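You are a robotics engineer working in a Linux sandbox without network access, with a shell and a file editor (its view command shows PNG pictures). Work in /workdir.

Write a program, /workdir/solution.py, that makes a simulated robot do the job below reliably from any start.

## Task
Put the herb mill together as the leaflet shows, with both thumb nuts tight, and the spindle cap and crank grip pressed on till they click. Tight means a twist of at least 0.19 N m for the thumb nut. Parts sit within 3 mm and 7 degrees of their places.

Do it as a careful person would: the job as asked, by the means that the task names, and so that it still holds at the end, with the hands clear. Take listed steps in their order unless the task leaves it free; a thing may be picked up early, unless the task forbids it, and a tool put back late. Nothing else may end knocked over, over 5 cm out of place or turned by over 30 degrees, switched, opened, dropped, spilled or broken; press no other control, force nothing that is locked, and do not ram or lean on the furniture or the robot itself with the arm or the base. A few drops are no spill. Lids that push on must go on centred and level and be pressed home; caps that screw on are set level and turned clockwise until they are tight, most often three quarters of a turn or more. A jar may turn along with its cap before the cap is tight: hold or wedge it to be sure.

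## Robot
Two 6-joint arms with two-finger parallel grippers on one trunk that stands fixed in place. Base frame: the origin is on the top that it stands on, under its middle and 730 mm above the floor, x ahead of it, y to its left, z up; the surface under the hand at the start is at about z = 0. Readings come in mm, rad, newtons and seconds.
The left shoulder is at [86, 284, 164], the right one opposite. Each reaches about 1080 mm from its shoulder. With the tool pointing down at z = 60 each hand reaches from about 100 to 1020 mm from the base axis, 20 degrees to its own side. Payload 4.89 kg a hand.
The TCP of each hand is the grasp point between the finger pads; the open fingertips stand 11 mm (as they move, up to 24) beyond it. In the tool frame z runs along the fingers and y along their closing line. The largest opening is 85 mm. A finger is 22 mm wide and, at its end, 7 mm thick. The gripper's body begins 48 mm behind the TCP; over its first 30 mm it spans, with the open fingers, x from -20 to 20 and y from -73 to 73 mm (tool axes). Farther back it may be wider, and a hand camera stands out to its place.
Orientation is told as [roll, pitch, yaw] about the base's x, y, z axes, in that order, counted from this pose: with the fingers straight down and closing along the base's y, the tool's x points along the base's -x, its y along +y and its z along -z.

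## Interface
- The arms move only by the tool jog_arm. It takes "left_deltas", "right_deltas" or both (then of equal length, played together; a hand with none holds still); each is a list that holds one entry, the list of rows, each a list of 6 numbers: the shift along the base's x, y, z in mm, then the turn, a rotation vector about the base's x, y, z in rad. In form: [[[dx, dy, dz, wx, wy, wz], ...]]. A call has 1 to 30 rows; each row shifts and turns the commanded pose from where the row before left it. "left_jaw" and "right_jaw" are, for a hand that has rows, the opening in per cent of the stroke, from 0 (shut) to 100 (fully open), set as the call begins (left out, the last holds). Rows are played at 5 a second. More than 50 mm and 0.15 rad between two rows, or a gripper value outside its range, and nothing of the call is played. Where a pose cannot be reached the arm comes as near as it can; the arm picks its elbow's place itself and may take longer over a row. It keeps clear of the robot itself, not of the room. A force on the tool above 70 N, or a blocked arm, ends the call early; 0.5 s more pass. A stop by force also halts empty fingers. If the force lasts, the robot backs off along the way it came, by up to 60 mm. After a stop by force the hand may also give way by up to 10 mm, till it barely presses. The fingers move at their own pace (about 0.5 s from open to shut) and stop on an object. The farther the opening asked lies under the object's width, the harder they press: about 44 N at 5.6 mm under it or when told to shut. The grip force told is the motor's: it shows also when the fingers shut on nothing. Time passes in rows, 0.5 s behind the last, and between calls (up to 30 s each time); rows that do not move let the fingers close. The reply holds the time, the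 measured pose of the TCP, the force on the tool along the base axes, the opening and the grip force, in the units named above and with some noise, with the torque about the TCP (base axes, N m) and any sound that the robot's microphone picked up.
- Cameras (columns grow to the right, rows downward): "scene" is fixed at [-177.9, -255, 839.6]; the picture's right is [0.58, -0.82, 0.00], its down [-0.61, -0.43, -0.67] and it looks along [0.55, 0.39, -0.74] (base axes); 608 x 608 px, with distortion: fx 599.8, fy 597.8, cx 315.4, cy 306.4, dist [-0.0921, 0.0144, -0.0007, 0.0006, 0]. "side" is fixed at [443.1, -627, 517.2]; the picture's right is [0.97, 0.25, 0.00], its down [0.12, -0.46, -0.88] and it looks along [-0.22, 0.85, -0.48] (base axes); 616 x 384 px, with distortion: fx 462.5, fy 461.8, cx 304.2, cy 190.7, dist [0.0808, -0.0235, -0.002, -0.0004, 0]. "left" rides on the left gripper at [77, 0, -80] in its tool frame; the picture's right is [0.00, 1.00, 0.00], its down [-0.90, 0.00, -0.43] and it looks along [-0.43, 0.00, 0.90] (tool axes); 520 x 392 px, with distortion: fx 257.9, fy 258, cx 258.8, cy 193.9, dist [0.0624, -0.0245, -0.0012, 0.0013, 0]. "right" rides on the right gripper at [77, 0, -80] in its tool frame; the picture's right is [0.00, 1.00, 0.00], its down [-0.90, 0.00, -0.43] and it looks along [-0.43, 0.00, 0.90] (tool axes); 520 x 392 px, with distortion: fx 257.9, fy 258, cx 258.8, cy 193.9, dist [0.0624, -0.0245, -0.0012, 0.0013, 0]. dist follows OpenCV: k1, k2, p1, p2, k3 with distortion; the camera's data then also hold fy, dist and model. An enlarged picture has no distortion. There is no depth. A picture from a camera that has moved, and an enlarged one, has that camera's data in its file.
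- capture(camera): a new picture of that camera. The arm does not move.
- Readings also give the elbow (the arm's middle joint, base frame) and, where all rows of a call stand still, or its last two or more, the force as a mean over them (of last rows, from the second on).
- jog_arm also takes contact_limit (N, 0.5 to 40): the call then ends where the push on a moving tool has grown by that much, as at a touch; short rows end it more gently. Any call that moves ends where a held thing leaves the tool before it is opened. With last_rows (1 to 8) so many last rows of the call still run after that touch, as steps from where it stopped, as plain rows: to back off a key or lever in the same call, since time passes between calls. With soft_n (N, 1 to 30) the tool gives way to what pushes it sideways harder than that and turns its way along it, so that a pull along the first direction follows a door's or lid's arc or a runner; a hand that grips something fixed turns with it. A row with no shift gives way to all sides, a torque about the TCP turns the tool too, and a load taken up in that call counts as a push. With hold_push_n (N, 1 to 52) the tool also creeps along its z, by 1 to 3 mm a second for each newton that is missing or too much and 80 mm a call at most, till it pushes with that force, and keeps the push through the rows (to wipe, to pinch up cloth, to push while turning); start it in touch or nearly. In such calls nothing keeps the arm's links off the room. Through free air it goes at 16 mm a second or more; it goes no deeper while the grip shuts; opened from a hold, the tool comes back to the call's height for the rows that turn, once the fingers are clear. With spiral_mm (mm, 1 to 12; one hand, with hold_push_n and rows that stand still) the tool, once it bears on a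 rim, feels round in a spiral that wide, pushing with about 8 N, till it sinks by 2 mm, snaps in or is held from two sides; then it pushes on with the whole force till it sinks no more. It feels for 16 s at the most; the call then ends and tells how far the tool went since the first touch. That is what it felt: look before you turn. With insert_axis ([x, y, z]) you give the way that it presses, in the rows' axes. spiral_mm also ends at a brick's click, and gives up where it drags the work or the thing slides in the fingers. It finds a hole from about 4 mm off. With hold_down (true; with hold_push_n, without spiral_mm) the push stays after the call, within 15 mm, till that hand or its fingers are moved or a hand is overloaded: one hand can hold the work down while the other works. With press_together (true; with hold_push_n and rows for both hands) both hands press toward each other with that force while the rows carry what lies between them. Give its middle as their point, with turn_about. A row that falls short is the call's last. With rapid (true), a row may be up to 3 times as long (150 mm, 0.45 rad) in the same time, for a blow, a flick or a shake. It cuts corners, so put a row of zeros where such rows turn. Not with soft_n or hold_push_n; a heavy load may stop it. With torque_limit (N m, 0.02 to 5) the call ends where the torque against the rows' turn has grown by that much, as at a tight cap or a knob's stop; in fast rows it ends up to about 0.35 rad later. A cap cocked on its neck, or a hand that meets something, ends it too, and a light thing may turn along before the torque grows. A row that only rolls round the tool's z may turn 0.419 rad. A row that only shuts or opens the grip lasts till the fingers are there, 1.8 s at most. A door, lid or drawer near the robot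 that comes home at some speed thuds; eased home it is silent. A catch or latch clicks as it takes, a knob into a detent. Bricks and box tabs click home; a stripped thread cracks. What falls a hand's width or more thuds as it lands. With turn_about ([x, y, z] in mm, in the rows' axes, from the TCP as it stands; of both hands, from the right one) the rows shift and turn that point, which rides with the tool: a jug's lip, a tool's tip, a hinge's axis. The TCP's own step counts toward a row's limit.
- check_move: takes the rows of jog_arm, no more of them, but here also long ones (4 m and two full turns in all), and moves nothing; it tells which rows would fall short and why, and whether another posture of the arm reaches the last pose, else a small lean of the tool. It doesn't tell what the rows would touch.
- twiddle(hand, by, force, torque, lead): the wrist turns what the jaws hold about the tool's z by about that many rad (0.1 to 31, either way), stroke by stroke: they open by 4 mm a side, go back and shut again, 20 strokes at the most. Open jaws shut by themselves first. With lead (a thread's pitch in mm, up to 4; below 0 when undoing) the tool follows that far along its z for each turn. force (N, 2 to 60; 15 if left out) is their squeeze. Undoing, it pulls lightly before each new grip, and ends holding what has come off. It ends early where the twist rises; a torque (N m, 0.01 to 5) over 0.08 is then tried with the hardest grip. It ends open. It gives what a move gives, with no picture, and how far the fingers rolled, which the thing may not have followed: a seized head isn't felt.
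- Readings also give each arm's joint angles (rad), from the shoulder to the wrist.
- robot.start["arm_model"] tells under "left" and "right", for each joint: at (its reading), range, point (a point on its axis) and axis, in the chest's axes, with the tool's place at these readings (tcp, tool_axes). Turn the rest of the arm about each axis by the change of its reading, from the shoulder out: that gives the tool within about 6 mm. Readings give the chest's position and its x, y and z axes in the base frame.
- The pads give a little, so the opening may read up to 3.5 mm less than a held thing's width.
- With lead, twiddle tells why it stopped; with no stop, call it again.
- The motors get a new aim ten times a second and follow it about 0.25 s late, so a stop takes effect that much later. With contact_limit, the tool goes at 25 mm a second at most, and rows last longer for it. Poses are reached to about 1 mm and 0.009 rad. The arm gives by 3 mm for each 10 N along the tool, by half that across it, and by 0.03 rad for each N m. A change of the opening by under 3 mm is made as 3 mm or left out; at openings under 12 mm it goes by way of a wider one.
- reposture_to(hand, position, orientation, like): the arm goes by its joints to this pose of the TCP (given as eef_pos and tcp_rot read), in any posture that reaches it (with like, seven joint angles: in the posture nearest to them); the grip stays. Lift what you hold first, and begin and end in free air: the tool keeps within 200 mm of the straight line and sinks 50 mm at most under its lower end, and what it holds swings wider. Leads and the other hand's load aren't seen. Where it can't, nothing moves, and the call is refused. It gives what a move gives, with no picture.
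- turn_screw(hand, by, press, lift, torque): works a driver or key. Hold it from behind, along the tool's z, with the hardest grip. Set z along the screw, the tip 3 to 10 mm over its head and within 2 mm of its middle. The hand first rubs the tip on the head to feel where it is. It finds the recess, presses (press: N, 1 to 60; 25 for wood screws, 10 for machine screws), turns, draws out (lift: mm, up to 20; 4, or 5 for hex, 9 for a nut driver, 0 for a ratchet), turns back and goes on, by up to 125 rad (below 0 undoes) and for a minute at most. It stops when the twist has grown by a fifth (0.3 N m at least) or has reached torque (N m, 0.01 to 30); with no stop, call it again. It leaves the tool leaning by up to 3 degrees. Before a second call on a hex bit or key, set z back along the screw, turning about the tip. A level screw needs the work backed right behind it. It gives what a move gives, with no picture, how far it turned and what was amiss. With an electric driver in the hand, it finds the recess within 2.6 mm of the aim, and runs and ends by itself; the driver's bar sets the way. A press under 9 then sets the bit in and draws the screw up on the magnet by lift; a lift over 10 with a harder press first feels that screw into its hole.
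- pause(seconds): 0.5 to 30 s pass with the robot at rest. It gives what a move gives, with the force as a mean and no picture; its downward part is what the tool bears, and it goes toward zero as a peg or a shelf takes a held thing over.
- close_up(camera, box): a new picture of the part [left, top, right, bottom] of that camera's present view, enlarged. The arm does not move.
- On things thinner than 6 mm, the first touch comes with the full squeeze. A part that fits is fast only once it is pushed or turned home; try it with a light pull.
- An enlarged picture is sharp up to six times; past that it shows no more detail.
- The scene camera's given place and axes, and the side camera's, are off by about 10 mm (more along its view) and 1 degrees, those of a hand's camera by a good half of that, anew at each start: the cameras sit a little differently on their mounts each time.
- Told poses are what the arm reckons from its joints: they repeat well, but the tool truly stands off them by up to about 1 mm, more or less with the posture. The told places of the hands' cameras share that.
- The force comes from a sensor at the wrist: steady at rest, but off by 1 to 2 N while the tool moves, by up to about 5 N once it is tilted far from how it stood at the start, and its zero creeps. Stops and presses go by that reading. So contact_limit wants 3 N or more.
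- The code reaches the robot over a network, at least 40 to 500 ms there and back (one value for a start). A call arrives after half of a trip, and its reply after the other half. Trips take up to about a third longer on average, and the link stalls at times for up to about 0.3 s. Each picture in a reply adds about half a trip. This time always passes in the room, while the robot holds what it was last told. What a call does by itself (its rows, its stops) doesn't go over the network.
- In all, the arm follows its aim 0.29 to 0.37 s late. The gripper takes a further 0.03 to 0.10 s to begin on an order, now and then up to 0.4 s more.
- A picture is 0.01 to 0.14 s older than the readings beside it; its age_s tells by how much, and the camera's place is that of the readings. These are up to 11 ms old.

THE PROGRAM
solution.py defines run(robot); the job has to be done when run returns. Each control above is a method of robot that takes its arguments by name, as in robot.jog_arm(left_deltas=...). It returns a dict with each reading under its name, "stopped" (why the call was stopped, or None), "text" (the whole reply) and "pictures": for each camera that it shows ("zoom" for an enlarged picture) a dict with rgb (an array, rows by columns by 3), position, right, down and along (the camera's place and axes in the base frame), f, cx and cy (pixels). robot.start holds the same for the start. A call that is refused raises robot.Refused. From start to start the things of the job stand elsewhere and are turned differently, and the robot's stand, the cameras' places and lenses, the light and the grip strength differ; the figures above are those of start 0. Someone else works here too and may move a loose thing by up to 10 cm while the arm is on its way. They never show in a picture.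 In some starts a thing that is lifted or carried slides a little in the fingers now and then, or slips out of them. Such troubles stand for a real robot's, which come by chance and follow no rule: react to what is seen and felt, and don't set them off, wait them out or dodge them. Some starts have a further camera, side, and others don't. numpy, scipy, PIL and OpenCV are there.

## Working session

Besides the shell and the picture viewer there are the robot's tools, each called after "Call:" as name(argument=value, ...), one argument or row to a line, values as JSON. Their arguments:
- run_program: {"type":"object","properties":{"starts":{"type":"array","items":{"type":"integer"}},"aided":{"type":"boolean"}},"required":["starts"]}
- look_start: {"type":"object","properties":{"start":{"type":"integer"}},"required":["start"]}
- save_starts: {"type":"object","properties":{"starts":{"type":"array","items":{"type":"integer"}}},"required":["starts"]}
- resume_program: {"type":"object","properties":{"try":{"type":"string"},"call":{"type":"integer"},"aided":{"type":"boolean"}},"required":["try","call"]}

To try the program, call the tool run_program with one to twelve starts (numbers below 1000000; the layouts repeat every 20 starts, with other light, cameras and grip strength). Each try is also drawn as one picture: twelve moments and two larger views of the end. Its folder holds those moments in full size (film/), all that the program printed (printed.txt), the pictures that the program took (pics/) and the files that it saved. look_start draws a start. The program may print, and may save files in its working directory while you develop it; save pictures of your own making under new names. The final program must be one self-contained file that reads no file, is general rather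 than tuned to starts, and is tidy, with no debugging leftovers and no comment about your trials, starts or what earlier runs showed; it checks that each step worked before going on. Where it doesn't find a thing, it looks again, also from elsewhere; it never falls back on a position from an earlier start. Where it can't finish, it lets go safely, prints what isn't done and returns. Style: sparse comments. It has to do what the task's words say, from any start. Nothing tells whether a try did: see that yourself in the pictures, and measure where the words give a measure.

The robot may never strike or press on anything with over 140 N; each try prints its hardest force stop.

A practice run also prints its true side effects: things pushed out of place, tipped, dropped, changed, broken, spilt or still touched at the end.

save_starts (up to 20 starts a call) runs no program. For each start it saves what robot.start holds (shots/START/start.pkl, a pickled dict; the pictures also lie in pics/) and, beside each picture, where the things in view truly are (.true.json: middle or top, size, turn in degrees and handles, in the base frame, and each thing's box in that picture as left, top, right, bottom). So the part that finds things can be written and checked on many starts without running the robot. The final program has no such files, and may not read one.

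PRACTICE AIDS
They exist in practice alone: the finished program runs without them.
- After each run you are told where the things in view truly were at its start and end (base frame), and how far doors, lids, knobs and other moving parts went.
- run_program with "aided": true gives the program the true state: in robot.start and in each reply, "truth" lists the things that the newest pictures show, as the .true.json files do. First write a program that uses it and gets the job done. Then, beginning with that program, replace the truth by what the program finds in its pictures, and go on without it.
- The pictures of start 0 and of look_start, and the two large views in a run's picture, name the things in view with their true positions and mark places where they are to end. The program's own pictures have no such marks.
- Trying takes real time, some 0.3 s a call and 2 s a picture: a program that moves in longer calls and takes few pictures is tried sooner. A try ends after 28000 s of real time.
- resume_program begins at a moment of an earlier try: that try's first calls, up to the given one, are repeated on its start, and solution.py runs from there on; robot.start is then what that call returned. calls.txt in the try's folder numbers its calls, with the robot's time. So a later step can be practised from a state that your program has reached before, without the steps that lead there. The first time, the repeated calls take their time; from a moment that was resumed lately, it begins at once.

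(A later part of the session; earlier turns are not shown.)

View /workdir/v/m.png

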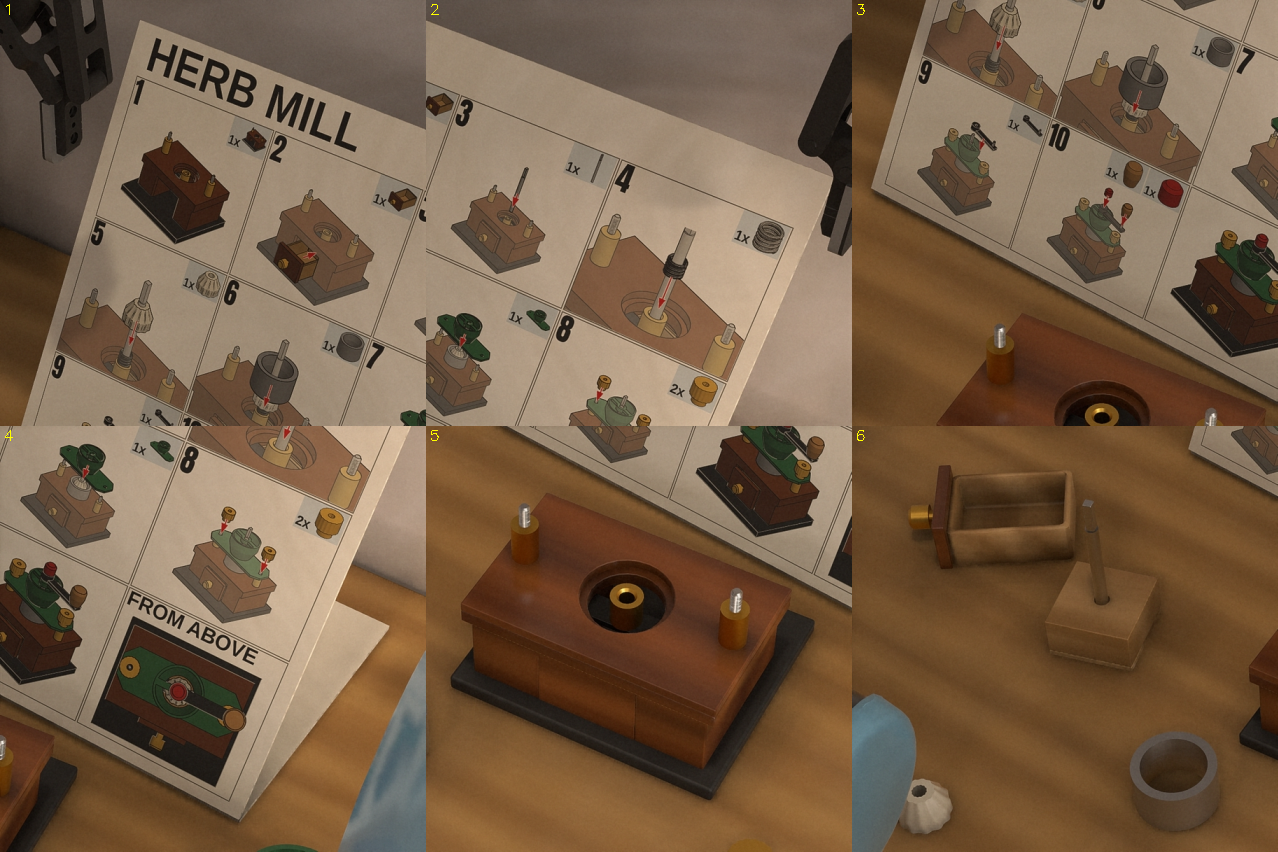

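```bash
cd /workdir && wc -l src/* dev/*
```

```text
    80 src/a_geom.py
   236 src/b_shapes.py
   163 src/c_vision.py
   132 src/d_room.py
   280 src/e_hand.py
    98 src/f_survey.py
   238 src/g_bench.py
   410 src/h_job.py
     4 dev/all.sh
    25 dev/cal1.py
    31 dev/cal2.py
    11 dev/cal3.py
    20 dev/cal4.py
    31 dev/cal5.py
    15 dev/cal6.py
    56 dev/cal7.py
    12 dev/cam4.pkl
    26 dev/det.py
   105 dev/dry.py
    43 dev/e1.py
    45 dev/e2.py
    25 dev/e3.py
    41 dev/e4.py
    26 dev/e5.py
    48 dev/e6.py
    20 dev/e7.py
    26 dev/e8.py
    42 dev/e9.py
    11 dev/ed.py
    39 dev/fake.py
    12 dev/fits.py
    63 dev/harness.py
    22 dev/leaf.py
     4 dev/lg.sh
    13 dev/lib.py
    76 dev/log.py
     2 dev/mk.sh
    12 dev/mont.py
     9 dev/ov.py
    22 dev/room.py
    32 dev/s1.py
    13 dev/sheet.py
    14 dev/shots.py
    14 dev/starts.py
    18 dev/t1.py
     8 dev/t2.py
     6 dev/t3.py
    87 dev/vis0.py
    23 dev/why.py
    31 dev/x1.pkl
    35 dev/x2.pkl
    23 dev/x3.pkl
    87 dev/xl2.py
    64 dev/xlib.py
  3029 total
```

```bash
cd /workdir && cat src/h_job*
```

```text
# ---------------------------------------------------------------- the assembly

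SPINDLE_FOOT = 48.0
SPINDLE_TOP = SPINDLE_FOOT + SPINDLE_LENGTH
CRANK_Z = SPINDLE_FOOT + SPINDLE_SHOULDER
NUT_HOLD, NUT_CLEAR, NUT_PITCH, NUT_TURNS = 127.5, 31.0, 1.0, 9
NUT_SNUG, NUT_AMPLE, PRESS = 0.13, 0.29, 30.0


class Seat(NamedTuple):
    place: tuple    # in the housing's frame
    top: float      # height of what the part goes over or into
    guided: float   # height of the part's foot from which on the spindle is inside it; 0 if it never is
    free: float     # how far above its place the part may stop and still count as put on


SEATS = {
    "drawer": Seat((0, FRONT_Y, FLOOR_Z), 0, 0, 0),
    "spindle": Seat((0, 0, SPINDLE_FOOT), BUSH_TOP, 0, 4),
    "spring": Seat((0, 0, BUSH_TOP), SPINDLE_TOP, 130, 2),
    "cone": Seat((0, 0, 78), SPINDLE_TOP, 130, 2),
    "ring": Seat((0, 0, 60), SPINDLE_TOP, 0, 2),
    "hopper": Seat((0, 0, 90.1), SPINDLE_TOP, 114, 2),
    "nut": Seat((STUD_X, 0, 93.8), STUD_TOP, 0, 8.4),
    "crank": Seat((0, 0, CRANK_Z), SPINDLE_TOP, 147, 2),
    "cap": Seat((0, 0, CRANK_Z + 12), SPINDLE_TOP, 0, 6),
    "grip": Seat((PIN_X, 0, CRANK_Z + 4.8), CRANK_Z + PIN_TOP, 0, 10),
}
DRAWER_OUT, DRAWER_IN, KNOB = -87.0, -41.0, 26.0
# Places of the TCP in the housing's frame, yaws to try there, and how many of them must be free.
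WORK = [(0, 0, 220, ANY_YAW[::2], 8), (0, 0, 110, ANY_YAW[::2], 8), (-STUD_X, 0, 150, ANY_YAW[::2], 6),
        (STUD_X, 0, 150, ANY_YAW[::2], 6), (PIN_X, 0, 210, ANY_YAW[::2], 6), (0, -120, 100, ACROSS, 1),
        (0, -130, 44, ACROSS, 1)]


class Assembly(Bench):
    def place_of(self, part, housing=None):
        """Where the part belongs, going by the things that it sits on."""
        housing = self.housing.pose if housing is None else housing
        x, y, z = SEATS[part.kind].place
        if part.kind == "nut" and self.all("nut").index(part):
            x = -x
        place = housing @ shift(x, y, z)
        if part.kind == "grip" and self.crank.fitted:
            place[:2, 3] = apply(self.crank.pose, (PIN_X, 0, PIN_TOP))[:2]
        elif part.kind in ("crank", "cap") and self.spindle.fitted:
            place[:2, 3] = apply(self.spindle.pose, (0, 0, SPINDLE_LENGTH))[:2]
        return level(place)

    def seatings(self, part, grasp, opening, housing=None):
        """The ways in that have room, the easiest first; each is a list of tool poses."""
        hand, seat, place = self.hand, SEATS[part.kind], self.place_of(part, housing)
        ground, entry = place[2, 3] - seat.place[2], place.copy()
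        if seat.guided and self.spindle.fitted:
            twist = wrap(yaw_of(inv(place) @ self.spindle.pose), 90) * (part is self.crank)
            entry = flat(*apply(self.spindle.pose, (0, 0, SPINDLE_LENGTH))[:2], yaw_of(place) + twist, place[2, 3])
        if part.kind == "drawer":
            stages = [place @ shift(0, y, 2) for y in (DRAWER_OUT, DRAWER_IN)]
        else:
            stages = [(entry, seat.top + 6), *[(entry, seat.guided), (place, seat.guided - 6)] * bool(seat.guided)]
            stages = [raised(pose, height - seat.place[2]) for pose, height in stages] + [place]
        ways = np.array([np.array(stages) @ turn(yaw) @ inv(grasp) for yaw in range(0, 360, SYMMETRY.get(part.kind, 15))])
        if seat.top == SPINDLE_TOP:
            ways[..., 2, 3] = np.maximum(ways[..., 2, 3], ground + SPINDLE_TOP + 1.5 - PALM)
        slack = np.minimum(hand.slack(ways[:, 0], opening, (part, grasp), margin=0),
                           hand.slack(ways[:, -1], opening + 12, skip=(part, self.spindle), margin=0))
        effort = [abs(wrap(yaw_of(way[0] @ FLIP) - hand.yaw)) / 30 for way in ways] - np.minimum(slack, 12)
        return [ways[index] for index in np.argsort(effort) if slack[index] > 0]

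    def fitting_picks(self, part):
        """The ways to take the part from which it can go straight into its place."""
        return self.picks(part, GRIPS[part.kind][:1], PITCHES[:7] if part is self.spindle else (0,),
                          lambda pick: self.seatings(part, inv(pick.pose) @ part.pose, pick.grip.width))

    def is_handy(self, part, pose):
        """Whether the part, standing at the pose, is out of the way and can be taken beside the growing mill."""
        trial, others = Thing(part.kind, pose), [thing for thing in self.room.things if thing is not part]
        mill = self.reserved[0]
        with self.room.supposing([mill] if part.kind == "drawer" else self.reserved):
            if self.room.thing_gaps(placed(pose, part.shape.balls)) < 5:
                return False
        with self.room.supposing(others + [mill] * (part.kind != "drawer")):
            picks = list(islice(self.picks(trial, GRIPS[part.kind][:1], (0,)), 4))
        if part.kind in ("drawer", "crank"):
            with self.room.supposing(self.all("stand") + [self.spindle] * (part.kind == "drawer")):
                picks = [pick for pick in picks
                         if self.seatings(part, inv(pick.pose) @ pose, pick.grip.width, mill.pose)]
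        return bool(picks)

    def bring_out(self, part):
        self.lift(part, self.picks(part, GRIPS[part.kind], PITCHES))
        self.set_down(lambda spot: self.is_handy(part, spot))

    def fetch(self, part):
        first = next(self.fitting_picks(part), None) if part.known else None
        self.find(part, first and yaw_of(first.pose @ FLIP))
        try:
            self.lift(part, self.fitting_picks(part))
        except NoWay:
            if part is self.spindle:
                raise
            self.bring_out(part)
            self.find(part)
            self.lift(part, self.fitting_picks(part))

    def is_workable(self, site, spare=0.0):
        """Whether the hand would get at every place of the mill, with room to spare, if the housing stood there."""
        hand, room = self.hand, self.room
        fixed = [thing for thing in room.things if thing.kind in ("stand", "spindle", "packet")]
        with room.supposing(fixed):
            balls = placed(site, SHAPES["mill"].balls[::5])
            if min(room.fixed_gaps(balls), room.thing_gaps(balls)) < 3 + spare:
                return False
            for x, y, z, yaws, needed in WORK:
                poses = [site @ tool_pose((x, y, z), yaw) for yaw in yaws]
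                if np.sum(hand.slack(poses, 50, margin=2) > spare) < needed:
                    return False
        with room.supposing(fixed + [Thing("housing", site)]):
            drawer, grip = Thing("drawer", np.eye(4)), GRIPS["drawer"][0]
            return (any(self.seatings(drawer, inv(grip_pose(np.eye(4), grip, yaw)), grip.width, site)
                        for yaw in grip.yaws)
                    and next(self.picks(self.spindle, GRIPS["spindle"], PITCHES[:7]), None) is not None)

    def choose_site(self):
        """Where the housing stands, if that will do, or else the nearest good pose for it."""
        here = level(self.housing.pose)
        if self.is_workable(here):
            return here
        moves = sorted(product(range(-180, 181, 12), range(-180, 181, 12), (0, -12, 12, -24, 24)),
                       key=lambda move: np.hypot(*move[:2]) + abs(move[2]))
        for x, y, yaw in moves:
            if self.is_workable(shift(x, y) @ here @ turn(yaw), 6.0):
                return shift(x, y) @ here @ turn(yaw)
        raise Failed("there is no room to work round the housing")

    def clear_site(self):
        """Moves aside the parts that are in the way or hard to get at, and shifts the housing if it must."""
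        if not self.stand.known:
            self.find(self.stand)
        self.find(self.housing)
        self.measure_mill()
        site = self.choose_site()
        self.reserved = [Thing("mill", site), Thing("way", site)]
        for part in self.room.things:
            if part.kind in SEATS and part is not self.spindle:
                if not part.known:
                    self.find(part)
                if not self.is_handy(part, part.pose):
                    self.find(part)
                    self.bring_out(part)
        if not self.is_workable(level(self.housing.pose)):
            self.slide_housing(site)
        return self.is_workable(level(self.housing.pose))

    def slide_housing(self, site):
        hand, housing = self.hand, self.housing
        self.find(housing)
        self.take(housing, self.picks(housing, GRIPS["housing"], PITCHES[:5], lambda pick: hand.slack(
            [site @ inv(housing.pose) @ pick.pose], pick.opening, skip=(housing,), margin=3)[0] > 0))
        hand.move(site @ inv(hand.grasp), 3.0, still=2, contact_limit=25)
        hand.let_go(8)
        hand.rise(50)
        self.find(housing)

    def measure_mill(self):
        """Measures the housing and the spindle's top from straight above."""
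        hand, housing, spindle = self.hand, self.housing, self.spindle
        for _ in range(2):
            points = apply(housing.pose, np.r_[CORNERS * (72, 42, 0) + (0, 0, 66), [(0, 0, SPINDLE_TOP)]])
            hand.go_and_see(points, 120)
            view = hand.look(around(housing.shape, housing.pose, 3), skip=(housing,))
            pose, quality = locate(housing.shape, [view], housing.pose, [5, 5, 0, 0, 0, 3])
            before = housing.pose
            if quality > LOOKS["housing"].least:
                housing.pose = pose
            else:
                housing.known = False
                self.find(housing)
            for part in self.room.things:
                if part.fitted:
                    part.pose = housing.pose @ inv(before) @ part.pose
            if quality > LOOKS["housing"].least:
                break
        if spindle.fitted and not self.crank.fitted:
            guess = housing.pose @ shift(z=SPINDLE_FOOT) @ turn(wrap(yaw_of(inv(housing.pose) @ spindle.pose), 90))
            view = hand.look(apply(guess, CORNERS * 9 + (0, 0, SPINDLE_LENGTH)), skip=(spindle,))
            pose, quality = locate(spindle.shape, [view], guess, [0, 0, 0, 2.5, 2.5, 45], [0.2, 0.2, 0.3, 3, 3, 45])
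            if quality < 0.45:
                raise Failed("the spindle's top is not where it should be")
            spindle.pose = pose

    def is_seated(self, part):
        """Looks for the part at its place, from aside and from above, and measures the mill anew."""
        hand, drawer = self.hand, part.kind == "drawer"
        place = self.place_of(part)
        part.pose, part.known, part.fitted = place, True, False
        points = around(part.shape, place, 8)
        points = points[apply(inv(place), points)[:, 1] < 10] if drawer else points[points[:, 2] > 60]
        hand.go_and_see(points, 140, 0.45, yaw_of(place) + 90 if drawer else None, 4.0 if drawer else 1.0)
        views = [hand.look(points, skip=(part,))]
        self.measure_mill()
        views.append(hand.look(points, skip=(part,)))
        place, swing = self.place_of(part), {"spindle": 45, "crank": 20, "cone": 15, "hopper": 2}.get(part.kind, 0)
        spans = [1.5, 3, 0, 0, 0, 1] if drawer else [2, 2, 2.5, 0, 0, swing]
        pose, quality = locate(part.shape, views, place, spans, np.add(spans, (0, 0, 0.3, 0.7, 0.7, 0)))
        spans = [2, 25, 0, 0, 0, 2] if drawer else [2.5, 2.5, 30, 0, 0, swing]
        other, better = locate(part.shape, views, place @ (shift(y=-24) if drawer else shift(z=29)), spans,
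                               np.add(spans, (0, 0, 0.3, 3, 3, 0)))
        if better > quality + 0.1:
            pose, quality = other, better
        part.pose, part.known = pose, quality > 0.3
        off = inv(place) @ pose
        part.fitted = bool(part.known and norm(off[:3, 3]) < 2.8 and tilt_of(off) < 4)
        return part.fitted

    def is_on_mill(self, part):
        off = (inv(self.place_of(part)) @ part.pose)[:3, 3]
        if part is self.hand.load or not part.known:
            return False
        return abs(off[0]) < 4 and (-50 < off[1] < 4 if part.kind == "drawer" else abs(off[1]) < 4 and off[2] > -4)

    def approach(self, part):
        """Carries the part to where its way in begins, and returns that way."""
        hand, housing = self.hand, self.housing
        if hand.load is not part:
            self.fetch(part)
        starts = [way[0] for way in self.seatings(part, hand.grasp, hand.opening)]
        aside = shift(*(20 * EZ - 8 * housing.pose[:3, 1]) * (part.kind == "drawer"))
        start = starts[hand.travel([aside @ start for start in starts])]
        self.check_hold()
        view = hand.look(around(housing.shape, housing.pose, 3), skip=(housing,))
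        if len(view.edges(housing.shape, housing.pose)[0]) > 60:
            if locate(housing.shape, [view], housing.pose, [4, 4, 0, 0, 0, 2])[1] < 0.3:
                hand.rise(20)
                self.measure_mill()
                raise Failed("the mill has been moved")
        ways = self.seatings(part, hand.grasp, hand.opening)
        if not ways:
            raise NoWay(f"there is no room to put the {part.kind} on")
        way = min(ways, key=lambda way: np.abs(way[0] - start).sum())
        hand.settle(way[0])
        return way

    def lower(self, part, way):
        """Lowers the part along its way, feeling round for the hole wherever it catches."""
        hand, low_enough = self.hand, way[-1][2, 3] + SEATS[part.kind].free
        for _ in range(4):
            path = [hand.aim]
            for stage in [*way[1:-1], raised(way[-1], -1)]:
                if stage[2, 3] < path[-1][2, 3]:
                    path += list(hand.line(path[-1], stage, 3.0))
            hand.play(path[1:], contact_limit=4)
            caught = hand.pose[2, 3]
            if caught < low_enough:
                return
            hand.play([hand.aim] * 2, hold_push_n=6, spiral_mm=3, insert_axis=[0, 0, -1])
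            if hand.pose[2, 3] < low_enough:
                return
            if hand.pose[2, 3] > caught - 1.5:
                break
            way = shift(*(hand.pose - way[np.argmin(np.abs(way[:, 2, 3] - caught))])[:2, 3]) @ way
        hand.rise(10)
        self.check_hold()
        self.measure_mill()
        raise Failed(f"the {part.kind} did not go on")

    def slip_on(self, part):
        self.lower(part, self.approach(part))
        self.hand.let_go()
        self.hand.rise(30)

    def slide_in(self, drawer):
        hand = self.hand
        if not self.is_on_mill(drawer):
            start, end = self.approach(drawer)
            if hand.move(end, 4.0, contact_limit=5) and norm((hand.pose - end)[:3, 3]) > 8:
                hand.move(start, 8.0)
                raise Failed("the drawer did not go into its opening")
            hand.move(raised(hand.aim, -4), 1.5, contact_limit=3)
            hand.let_go(10)
            hand.rise(45)
        place = self.place_of(drawer)
        out = (inv(place) @ drawer.pose)[1, 3]
        starts = [place @ tool_pose((0, out - KNOB - 18, 34), yaw) for yaw in ACROSS]
        start = starts[hand.travel([raised(pose, 30) for pose in starts], 0)]
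        if hand.move(start, 6.0, contact_limit=5):
            raise Failed("the fingers did not get behind the drawer's knob")
        hand.move(shift(*place[:3, 1] * (10 - out)) @ start, 4.0, contact_limit=5)
        hand.move(shift(*place[:3, 1] * -10) @ hand.aim)
        drawer.pose = place
        hand.rise(50)

    def screw_on(self, nut):
        hand, stud = self.hand, self.place_of(nut)
        if self.is_on_mill(nut):
            hovers = [tool_pose((*stud[:2, 3], NUT_HOLD + 30), yaw) for yaw in ANY_YAW]
            if hand.move(raised(hovers[hand.travel(hovers, NUT_CLEAR)], -30), 5.0, contact_limit=5):
                raise Failed("the fingers did not get round the nut")
        else:
            self.lower(nut, self.approach(nut))
        hand.load, nut.pose = None, stud
        mill = [thing for thing in self.things if thing.fitted] + [self.housing, nut]
        back, ahead = (hand.free_roll(way, NUT_CLEAR, mill) for way in (1, -1))
        start, stroke = tool_pose(hand.aim[:3, 3], hand.yaw + back), max(back + ahead, 10)
        for _ in range(NUT_TURNS * 360 // stroke):
            self.regrip(start)
            if hand.move(raised(start, -NUT_PITCH * stroke / 360) @ turn(stroke), torque_limit=0.11):
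                self.regrip(start)
                twist = self.tighten(min(stroke, 130))
                if twist > NUT_SNUG:
                    break
        else:
            twist = 0.0
        hand.set_opening(NUT_CLEAR)
        hand.rise(40)
        if twist < NUT_SNUG:
            raise Failed("the nut did not come tight")
        print(f"The nut took a twist of {twist:.2f} N m.")

    def regrip(self, pose):
        """Rolls back with the fingers open just so far that they clear both the nut and the hopper."""
        hand = self.hand
        hand.set_opening(NUT_CLEAR)
        hand.move(pose, still=1)
        hand.set_opening(0)
        if abs(hand.opening - GRIPS["nut"][0].width) > 3:
            hand.set_opening(NUT_CLEAR)
            raise Failed("the fingers did not close on the nut")

    def tighten(self, degrees):
        """Turns in small steps until the twist is ample or the pads have slid over the knurl; returns its peak."""
        hand, twists = self.hand, []
        for _ in range(degrees // 4):
            hand.play([hand.aim @ turn(4)] * 4)
            twists.append(hand.reply[hand.side + "_moment"][2])
            if twists[-1] > NUT_AMPLE or len(twists) > 10 and max(twists) < NUT_SNUG:
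                break
        return max(twists)

    def press_on(self, part):
        hand = self.hand
        self.lower(part, self.approach(part))
        for force in (12, 20, PRESS):
            hand.play([hand.aim] * 5, hold_push_n=force)
            if "click" in hand.reply["text"]:
                break
        hand.let_go()
        hand.rise(30)

    def attempt(self, action, times=6):
        """Repeats the action until it reports success, getting the hand clear after each mishap."""
        for index in range(times):
            try:
                if action():
                    return
                trouble = "it did not check out"
            except (Failed, self.robot.Refused) as mishap:
                trouble = mishap
                self.back_off(afresh=index % 2)
            print("Trying again:", trouble)
        raise Failed(trouble)

    def back_off(self, afresh):
        try:
            self.hand.rise()
            if afresh and self.hand.load not in (None, self.spindle):
                self.set_down()
        except (Failed, self.robot.Refused):
            self.hand.lose_aim()

    def fit(self, part, put_on):
        def once():
            fell_on_mill = not part.known and norm((part.pose - self.place_of(part))[:2, 3]) < 15
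            if fell_on_mill and self.is_seated(part):
                return True
            put_on(part)
            return self.is_seated(part)

        self.attempt(once)

    def steps(self):
        yield "looking over the table", lambda: (self.measure_room(), self.survey())
        yield "making room", lambda: self.attempt(self.clear_site, 8)
        ways = {"drawer": self.slide_in, "nut": self.screw_on, "cap": self.press_on, "grip": self.press_on}
        for kind in SEATS:
            for part in self.all(kind):
                yield f"fitting the {kind}", partial(self.fit, part, ways.get(kind, self.slip_on))

    def stand_clear(self):
        hand = self.hand
        try:
            if hand.load:
                self.set_down()
            hand.travel([tool_pose(hand.arm.shoulder + (x, -120, 150), 0) for x in (340, 300, 400)], STROKE)
        except (Failed, self.robot.Refused) as mishap:
            print("The hand could not be parked:", mishap)


def run(robot):
    assembly = Assembly(robot)
    steps = list(assembly.steps())
    for index, (name, action) in enumerate(steps):
        try:
            action()
        except (Failed, robot.Refused) as trouble:
            print(f"Stopped while {name}: {trouble}. Not done:", ", ".join(name for name, _ in steps[index:]))
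            break
    else:
        print("The herb mill is together.")
    assembly.stand_clear()
```

```bash
cd /workdir && cat src/e_hand*
```

```text
# ---------------------------------------------------------------- moving a hand and looking with it

FLIP = frame(matrix=DOWN)
MOUNT = shift(77, 0, -80) @ turn(-25.51, EY) @ turn(90)
PICTURE, STROKE, PALM = np.array([520.0, 392.0]), 85.0, 48.0
CRUISE, RISES = 55.0, (0, 14, 30, 55, 80, 110, 145, 190)
STANCES = [(0, 0), (20, 0), (35, 0), (0, 0.25), (20, 0.25), (0, 0.5), (45, -0.25), (55, -0.5)]  # pitch, slant
HUBS = list(product((230, 330, 430), range(-300, 301, 100), (130, 240)))


class Failed(Exception):
    """A step did not work."""


class NoWay(Failed):
    """The arm cannot get there."""


def told_pose(picture):
    axes = np.c_[picture["right"], picture["down"], picture["along"]]
    return frame(picture["position"], Rotation.from_matrix(axes).as_matrix())


def rows_between(poses):
    return [np.r_[b[:3, 3] - a[:3, 3], rotvec(b @ inv(a))].tolist() for a, b in zip(poses, poses[1:])]


def camera_at(position, yaw, pitch=0.0):
    """The tool pose that puts the hand's camera at this position."""
    return tool_pose(position, yaw, pitch) @ shift(*-MOUNT[:3, 3])


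def around(shape, pose, margin):
    """Points that enclose the shape at the pose, with a margin."""
    points = apply(pose, shape.points[::3])
    return (points[:, None] + margin * np.r_[np.eye(3), -np.eye(3)]).reshape(-1, 3)


class Hand:
    def __init__(self, robot, side, room):
        self.robot, self.side, self.room, self.other = robot, side, room, None
        self.arm = Arm(np.add(robot.start["arm_model"][side]["point"][0], robot.start["chest position"]))
        self.lens = robot.start["pictures"][side]
        self.mount, self.bias = MOUNT, np.zeros(3)
        self.load, self.grasp, self.grip = None, None, None
        self.read(robot.start)
        self.aim, self.rests = self.pose, 3

    def read(self, reply):
        self.reply = reply
        self.pose = frame(reply[self.side + "_eef_pos"],
                          Rotation.from_euler("xyz", reply[self.side + "_tcp_rot"]).as_matrix() @ DOWN)
        self.opening = float(np.clip(reply[self.side + "_gripper_width"], 0, STROKE))
        if self.load:
            self.load.pose = self.pose @ self.grasp

    @property
    def yaw(self):
        return yaw_of(self.aim @ FLIP)

    @property
    def carried(self):
        return (self.load, self.grasp) if self.load else None

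    def lose_aim(self):
        self.aim, self.rests = self.pose, 0

    def play(self, poses, opening=None, **options):
        """Runs through the poses, one row each; returns why it stopped early, if it did."""
        if opening is not None:
            options[self.side + "_jaw"] = float(np.clip(100 * opening / STROKE, 0, 100))
        for first in range(0, len(poses), 30):
            stretch = [self.aim, *poses[first:first + 30]]
            self.read(self.robot.jog_arm(**{self.side + "_deltas": [rows_between(stretch)]}, **options))
            self.aim, stopped = stretch[-1], self.reply["stopped"]
            if stopped and "row's line" in stopped:
                way = unit(self.aim[:3, 3] - stretch[0][:3, 3])
                self.aim = shift(*way * (way @ (self.pose - self.aim)[:3, 3])) @ self.aim
            elif stopped or "hold_push_n" in options or "out of reach" in self.reply["text"]:
                self.lose_aim()
            if self.load and (self.opening < self.grip.width - 4.5 or "left the tool" in (stopped or "")):
                part, self.load = self.load, None
                part.known = False
                raise Failed(f"the {part.kind} slipped out of the fingers")
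            if stopped:
                return stopped
        return None

    def rest(self):
        """In free air the tool scatters about its commanded pose, so the mean of its stops tells that pose."""
        self.rests += 1
        gain = max(1 / self.rests, 0.15)
        self.aim = frame(self.aim[:3, 3] + gain * (self.pose - self.aim)[:3, 3],
                         rot(gain * rotvec(self.pose @ inv(self.aim))) @ self.aim[:3, :3])

    def line(self, start, end, step=35.0):
        """Poses after start up to end, turning the way that the wrist's range allows."""
        first, last = yaw_of(start @ FLIP), yaw_of(end @ FLIP)
        swing = wrap(last - first)
        swing += 360 * np.round((np.diff(self.arm.solve(np.array([start, end]))[2])[0] - swing) / 360)
        lean, way = rotvec(turn(-last) @ end @ inv(start) @ turn(first)), end[:3, 3] - start[:3, 3]
        count = int(np.ceil(max(norm(way) / step, (np.radians(abs(swing)) + norm(lean)) / 0.14, 1)))
        share = np.arange(1, count + 1)[:, None] / count
        poses = np.tile(np.eye(4), (count, 1, 1))
        poses[:, :3, :3] = rot(np.radians(first + share * swing) * EZ) @ rot(share * lean)
        poses[:, :3, :3] = poses[:, :3, :3] @ (turn(-first) @ start)[:3, :3]
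        poses[:, :3, 3] = start[:3, 3] + share * way
        return poses

    def move(self, pose, step=35.0, still=0, opening=None, **options):
        return self.play([*self.line(self.aim, pose, step), *[pose] * still], opening, **options)

    def set_opening(self, opening):
        self.play([self.aim] * 2, opening)

    def let_go(self, extra=12.0):
        self.load = None
        self.set_opening(self.opening + extra)

    def balls(self):
        return np.r_[self.arm.solve(self.pose[None])[0][0], placed(self.pose, hand_balls(self.opening))]

    def slack(self, poses, opening, load=None, skip=(), margin=12.0):
        """Per pose, the mm to spare over the arm's limits and the margins kept from everything."""
        poses = np.array(poses)
        links, limits, _ = self.arm.solve(poses)
        hand = placed(poses, hand_balls(opening))
        gaps = [limits, gaps_between(hand, links[:, :30]) - 5, 100 * (lowest(hand) + 1),
                self.room.thing_gaps(links[:, 4:], skip) - 4]
        if load:
            hand = np.concatenate([hand, placed(poses @ load[1], load[0].shape.balls)], 1)
            skip = (*skip, load[0])
        moving = np.concatenate([links[:, 4:], hand], 1)
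        gaps += [self.room.fixed_gaps(moving) - 6, gaps_between(moving, self.other.balls()) - 15,
                 gaps_between(hand, links[:, :4]) - 12, self.room.thing_gaps(hand, skip) - margin]
        return np.min(gaps, 0)

    def route(self, start, goal, opening, load=None):
        """The easiest free way: straight up, across (by a hub if need be) and straight down; or None."""
        floor, room = self.slack([start, goal], opening, load, margin=0).clip(None, 0)
        if room < 0:
            return None
        columns = []
        for end, other in ((start, goal), (goal, start)):
            heights = np.unique([*RISES, max((other - end)[2, 3], 0)])
            column = np.array([raised(end, height) for height in heights])
            reached = np.minimum.accumulate(self.slack(column, opening, load, margin=0)) >= floor - 1
            columns.append(list(column[reached & (self.slack(column, opening, load) >= floor - 1)]))
        midway = self.line(start, goal)
        hubs = np.array([frame(hub, midway[len(midway) // 2][:3, :3]) for hub in HUBS])
        hubs, checked = list(hubs[self.slack(hubs, opening, load) > 15]), {}
        body = np.r_[hand_balls(opening), placed(load[1], load[0].shape.balls)] if load else hand_balls(opening)
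        cruise = CRUISE * (norm((goal - start)[:2, 3]) > 100)
        too_low = {id(pose): max(cruise - lowest(placed(pose, body)), 0) for pose in sum(columns, hubs)}

        def effort(way):
            length = norm(np.diff([pose[:3, 3] for pose in way], axis=0)).sum()
            return length + sum(60 + 12 * too_low[id(pose)] for pose in way[1:-1])

        def is_free(a, b, leaving):
            if (id(a), id(b)) not in checked:
                across = np.r_[[a], self.line(a, b)]
                least = np.minimum(floor - 1 + 2 * np.arange(len(across)), 0) * leaving
                checked[id(a), id(b)] = (np.abs(np.diff(self.arm.solve(across)[2])).max() < 60
                                         and np.all(self.slack(across, opening, load) >= least))
            return checked[id(a), id(b)]

        ways = [[start, up, *via, down, goal] for up, down in product(*columns) for via in [(), *zip(hubs)]]
        for way in sorted(ways, key=effort)[:600]:
            if all(is_free(a, b, a is way[1]) for a, b in zip(way[1:-2], way[2:-1])):
                legs = [[*self.line(a, b), b] for a, b in zip(way, way[1:]) if np.abs(a - b).max() > 1e-3]
                return [pose for leg in legs for pose in leg] or [goal]
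        return None

    def way_to(self, goal, opening, beyond=()):
        """A route from here that the robot itself also accepts, the poses beyond it included."""
        path = self.route(self.aim, goal, opening, self.carried)
        if path:
            coarse = [self.aim, *path[::-(1 + len(path) // 27)][::-1], *beyond]
            if "fall short" not in self.robot.check_move(**{self.side + "_deltas": [rows_between(coarse)]})["text"]:
                return path
        return None

    def follow(self, path, opening=None):
        stopped = self.play([*path, path[-1]], opening)
        if stopped or norm((self.pose - path[-1])[:3, 3]) > 8:
            self.lose_aim()
            raise Failed(f"the {self.side} hand did not get through")
        self.rest()

    def travel(self, poses, opening=None):
        """Travels to the first of the poses that has room about it and a free way to it; returns its index."""
        width, tries = self.opening if opening is None else opening, 0
        for first in range(0, len(poses), 40):
            for index in first + np.flatnonzero(self.slack(poses[first:first + 40], width, self.carried, margin=2) > 0):
                path, tries = self.way_to(poses[index], width), tries + 1
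                if path:
                    self.follow(path, opening)
                    return index
                if tries == 40:
                    break
        raise NoWay(f"the {self.side} hand has no free way")

    def settle(self, goal):
        """Comes to a pose in free air as closely as the joints' steps allow."""
        for _ in range(3):
            if self.rests > 2 and norm((self.pose - goal)[:3, 3]) < 0.65 and norm(rotvec(self.pose @ inv(goal))) < 0.006:
                break
            self.move(goal, 12.0, still=1)
            self.rest()

    def rise(self, least=0.0):
        """Goes straight up until hand and load are clear of everything on the table."""
        heights = np.arange(least, 160, 8.0)
        poses = np.array([raised(self.aim, height) for height in heights])
        balls = placed(poses, hand_balls(self.opening))
        if self.load:
            balls = np.concatenate([balls, placed(poses @ self.grasp, self.load.shape.balls)], 1)
        clear = (self.room.thing_gaps(balls, (self.load,)) > 6) & (lowest(balls) > 20)
        if self.move(poses[np.argmax(clear) if clear.any() else -1], 15.0, still=1):
            raise Failed(f"the {self.side} hand is held back")
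        self.rest()

    def free_roll(self, way, opening, skip):
        """By how many degrees the hand can roll where it stands, anticlockwise (1) or clockwise (-1)."""
        poses = [self.aim @ turn(-way * angle) for angle in range(10, 350, 10)]
        return 10 * int(np.argmax(self.slack(poses, opening, skip=skip, margin=3) < 0))

    def zoom(self, box):
        return self.robot.close_up(camera=self.side, box=[float(edge) for edge in box])["pictures"]["zoom"]

    def calibrate(self):
        """Finds how the camera truly sits on the hand, from where it sees the open finger pads."""
        self.play([self.aim] * 3, STROKE)
        picture = self.zoom((90, 190, 430, 392))
        pads, quality = locate(pads_shape(85.2), [View(picture, MOUNT)], np.eye(4), [12, 12, 12, 0, 0, 0],
                               [12, 12, 12, 2, 2, 2])
        self.mount = inv(pads) @ MOUNT
        self.bias = self.pose[:3, 3] - (told_pose(picture) @ inv(MOUNT))[:3, 3]
        return quality

    def view(self, box, skip=()):
        """An enlarged view; all known things but the skipped ones may block it."""
        picture = self.zoom(box)
        tool = shift(*self.bias) @ told_pose(picture) @ inv(MOUNT)
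        blockers = [(thing.pose, thing.shape) for thing in self.room.things if thing.known and thing not in skip]
        return View(picture, tool @ self.mount, [(tool, fingers_shape(self.opening)), *blockers])

    def panorama(self):
        """The whole field of view in four enlarged, overlapping views."""
        return [self.view(np.r_[PICTURE * (x, y), PICTURE * (x + 0.54, y + 0.54)]) for x in (0, 0.46) for y in (0, 0.46)]

    def pixels(self, pose, points):
        local = apply(inv(pose @ self.mount), points)
        return local[:, :2] / np.maximum(local[:, 2:], 1) * self.lens["f"] + (self.lens["cx"], self.lens["cy"])

    def look(self, points, skip=()):
        """An enlarged view that takes in the points."""
        pixels = self.pixels(self.pose, points)
        half = PICTURE * np.clip((np.ptp(pixels, axis=0) / PICTURE).max(), 1 / 6, 1) / 2
        middle = np.clip((pixels.min(0) + pixels.max(0)) / 2, half, PICTURE - half)
        return self.view(np.r_[middle - half, middle + half], skip)

    def go_and_see(self, points, distance, slant=0.0, yaw=None, insist=1.0):
        """Takes the camera to where it sees the points, as near to the distance, slant and yaw as may be."""
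        yaw = self.yaw if yaw is None else yaw
        top = np.r_[(points.min(0) + points.max(0))[:2] / 2, points[:, 2].max()]
        points, options = points[::1 + len(points) // 60], []
        for further, (pitch, lean), swing in product((0, 45, 110), STANCES, range(-180, 180, 20)):
            eye = top + (distance + further) * (EZ - (slant + lean) * turn(yaw + swing)[:3, 0])
            pose = camera_at(eye, yaw + swing, pitch)
            pixels = self.pixels(pose, points)
            unseen = np.any((pixels < 8) | (pixels > PICTURE - 8), 1)
            unseen |= (pixels[:, 1] > 250) & (np.abs(pixels[:, 0] - 260) > 95)
            effort = further / 60 + 3 * abs(lean) + pitch / 40 + insist * abs(swing) / 150 + 12 * unseen.mean()
            options.append((effort, pose))
        self.travel([pose for _, pose in sorted(options, key=lambda option: option[0])], None if self.load else STROKE)
        self.play([self.aim])
```

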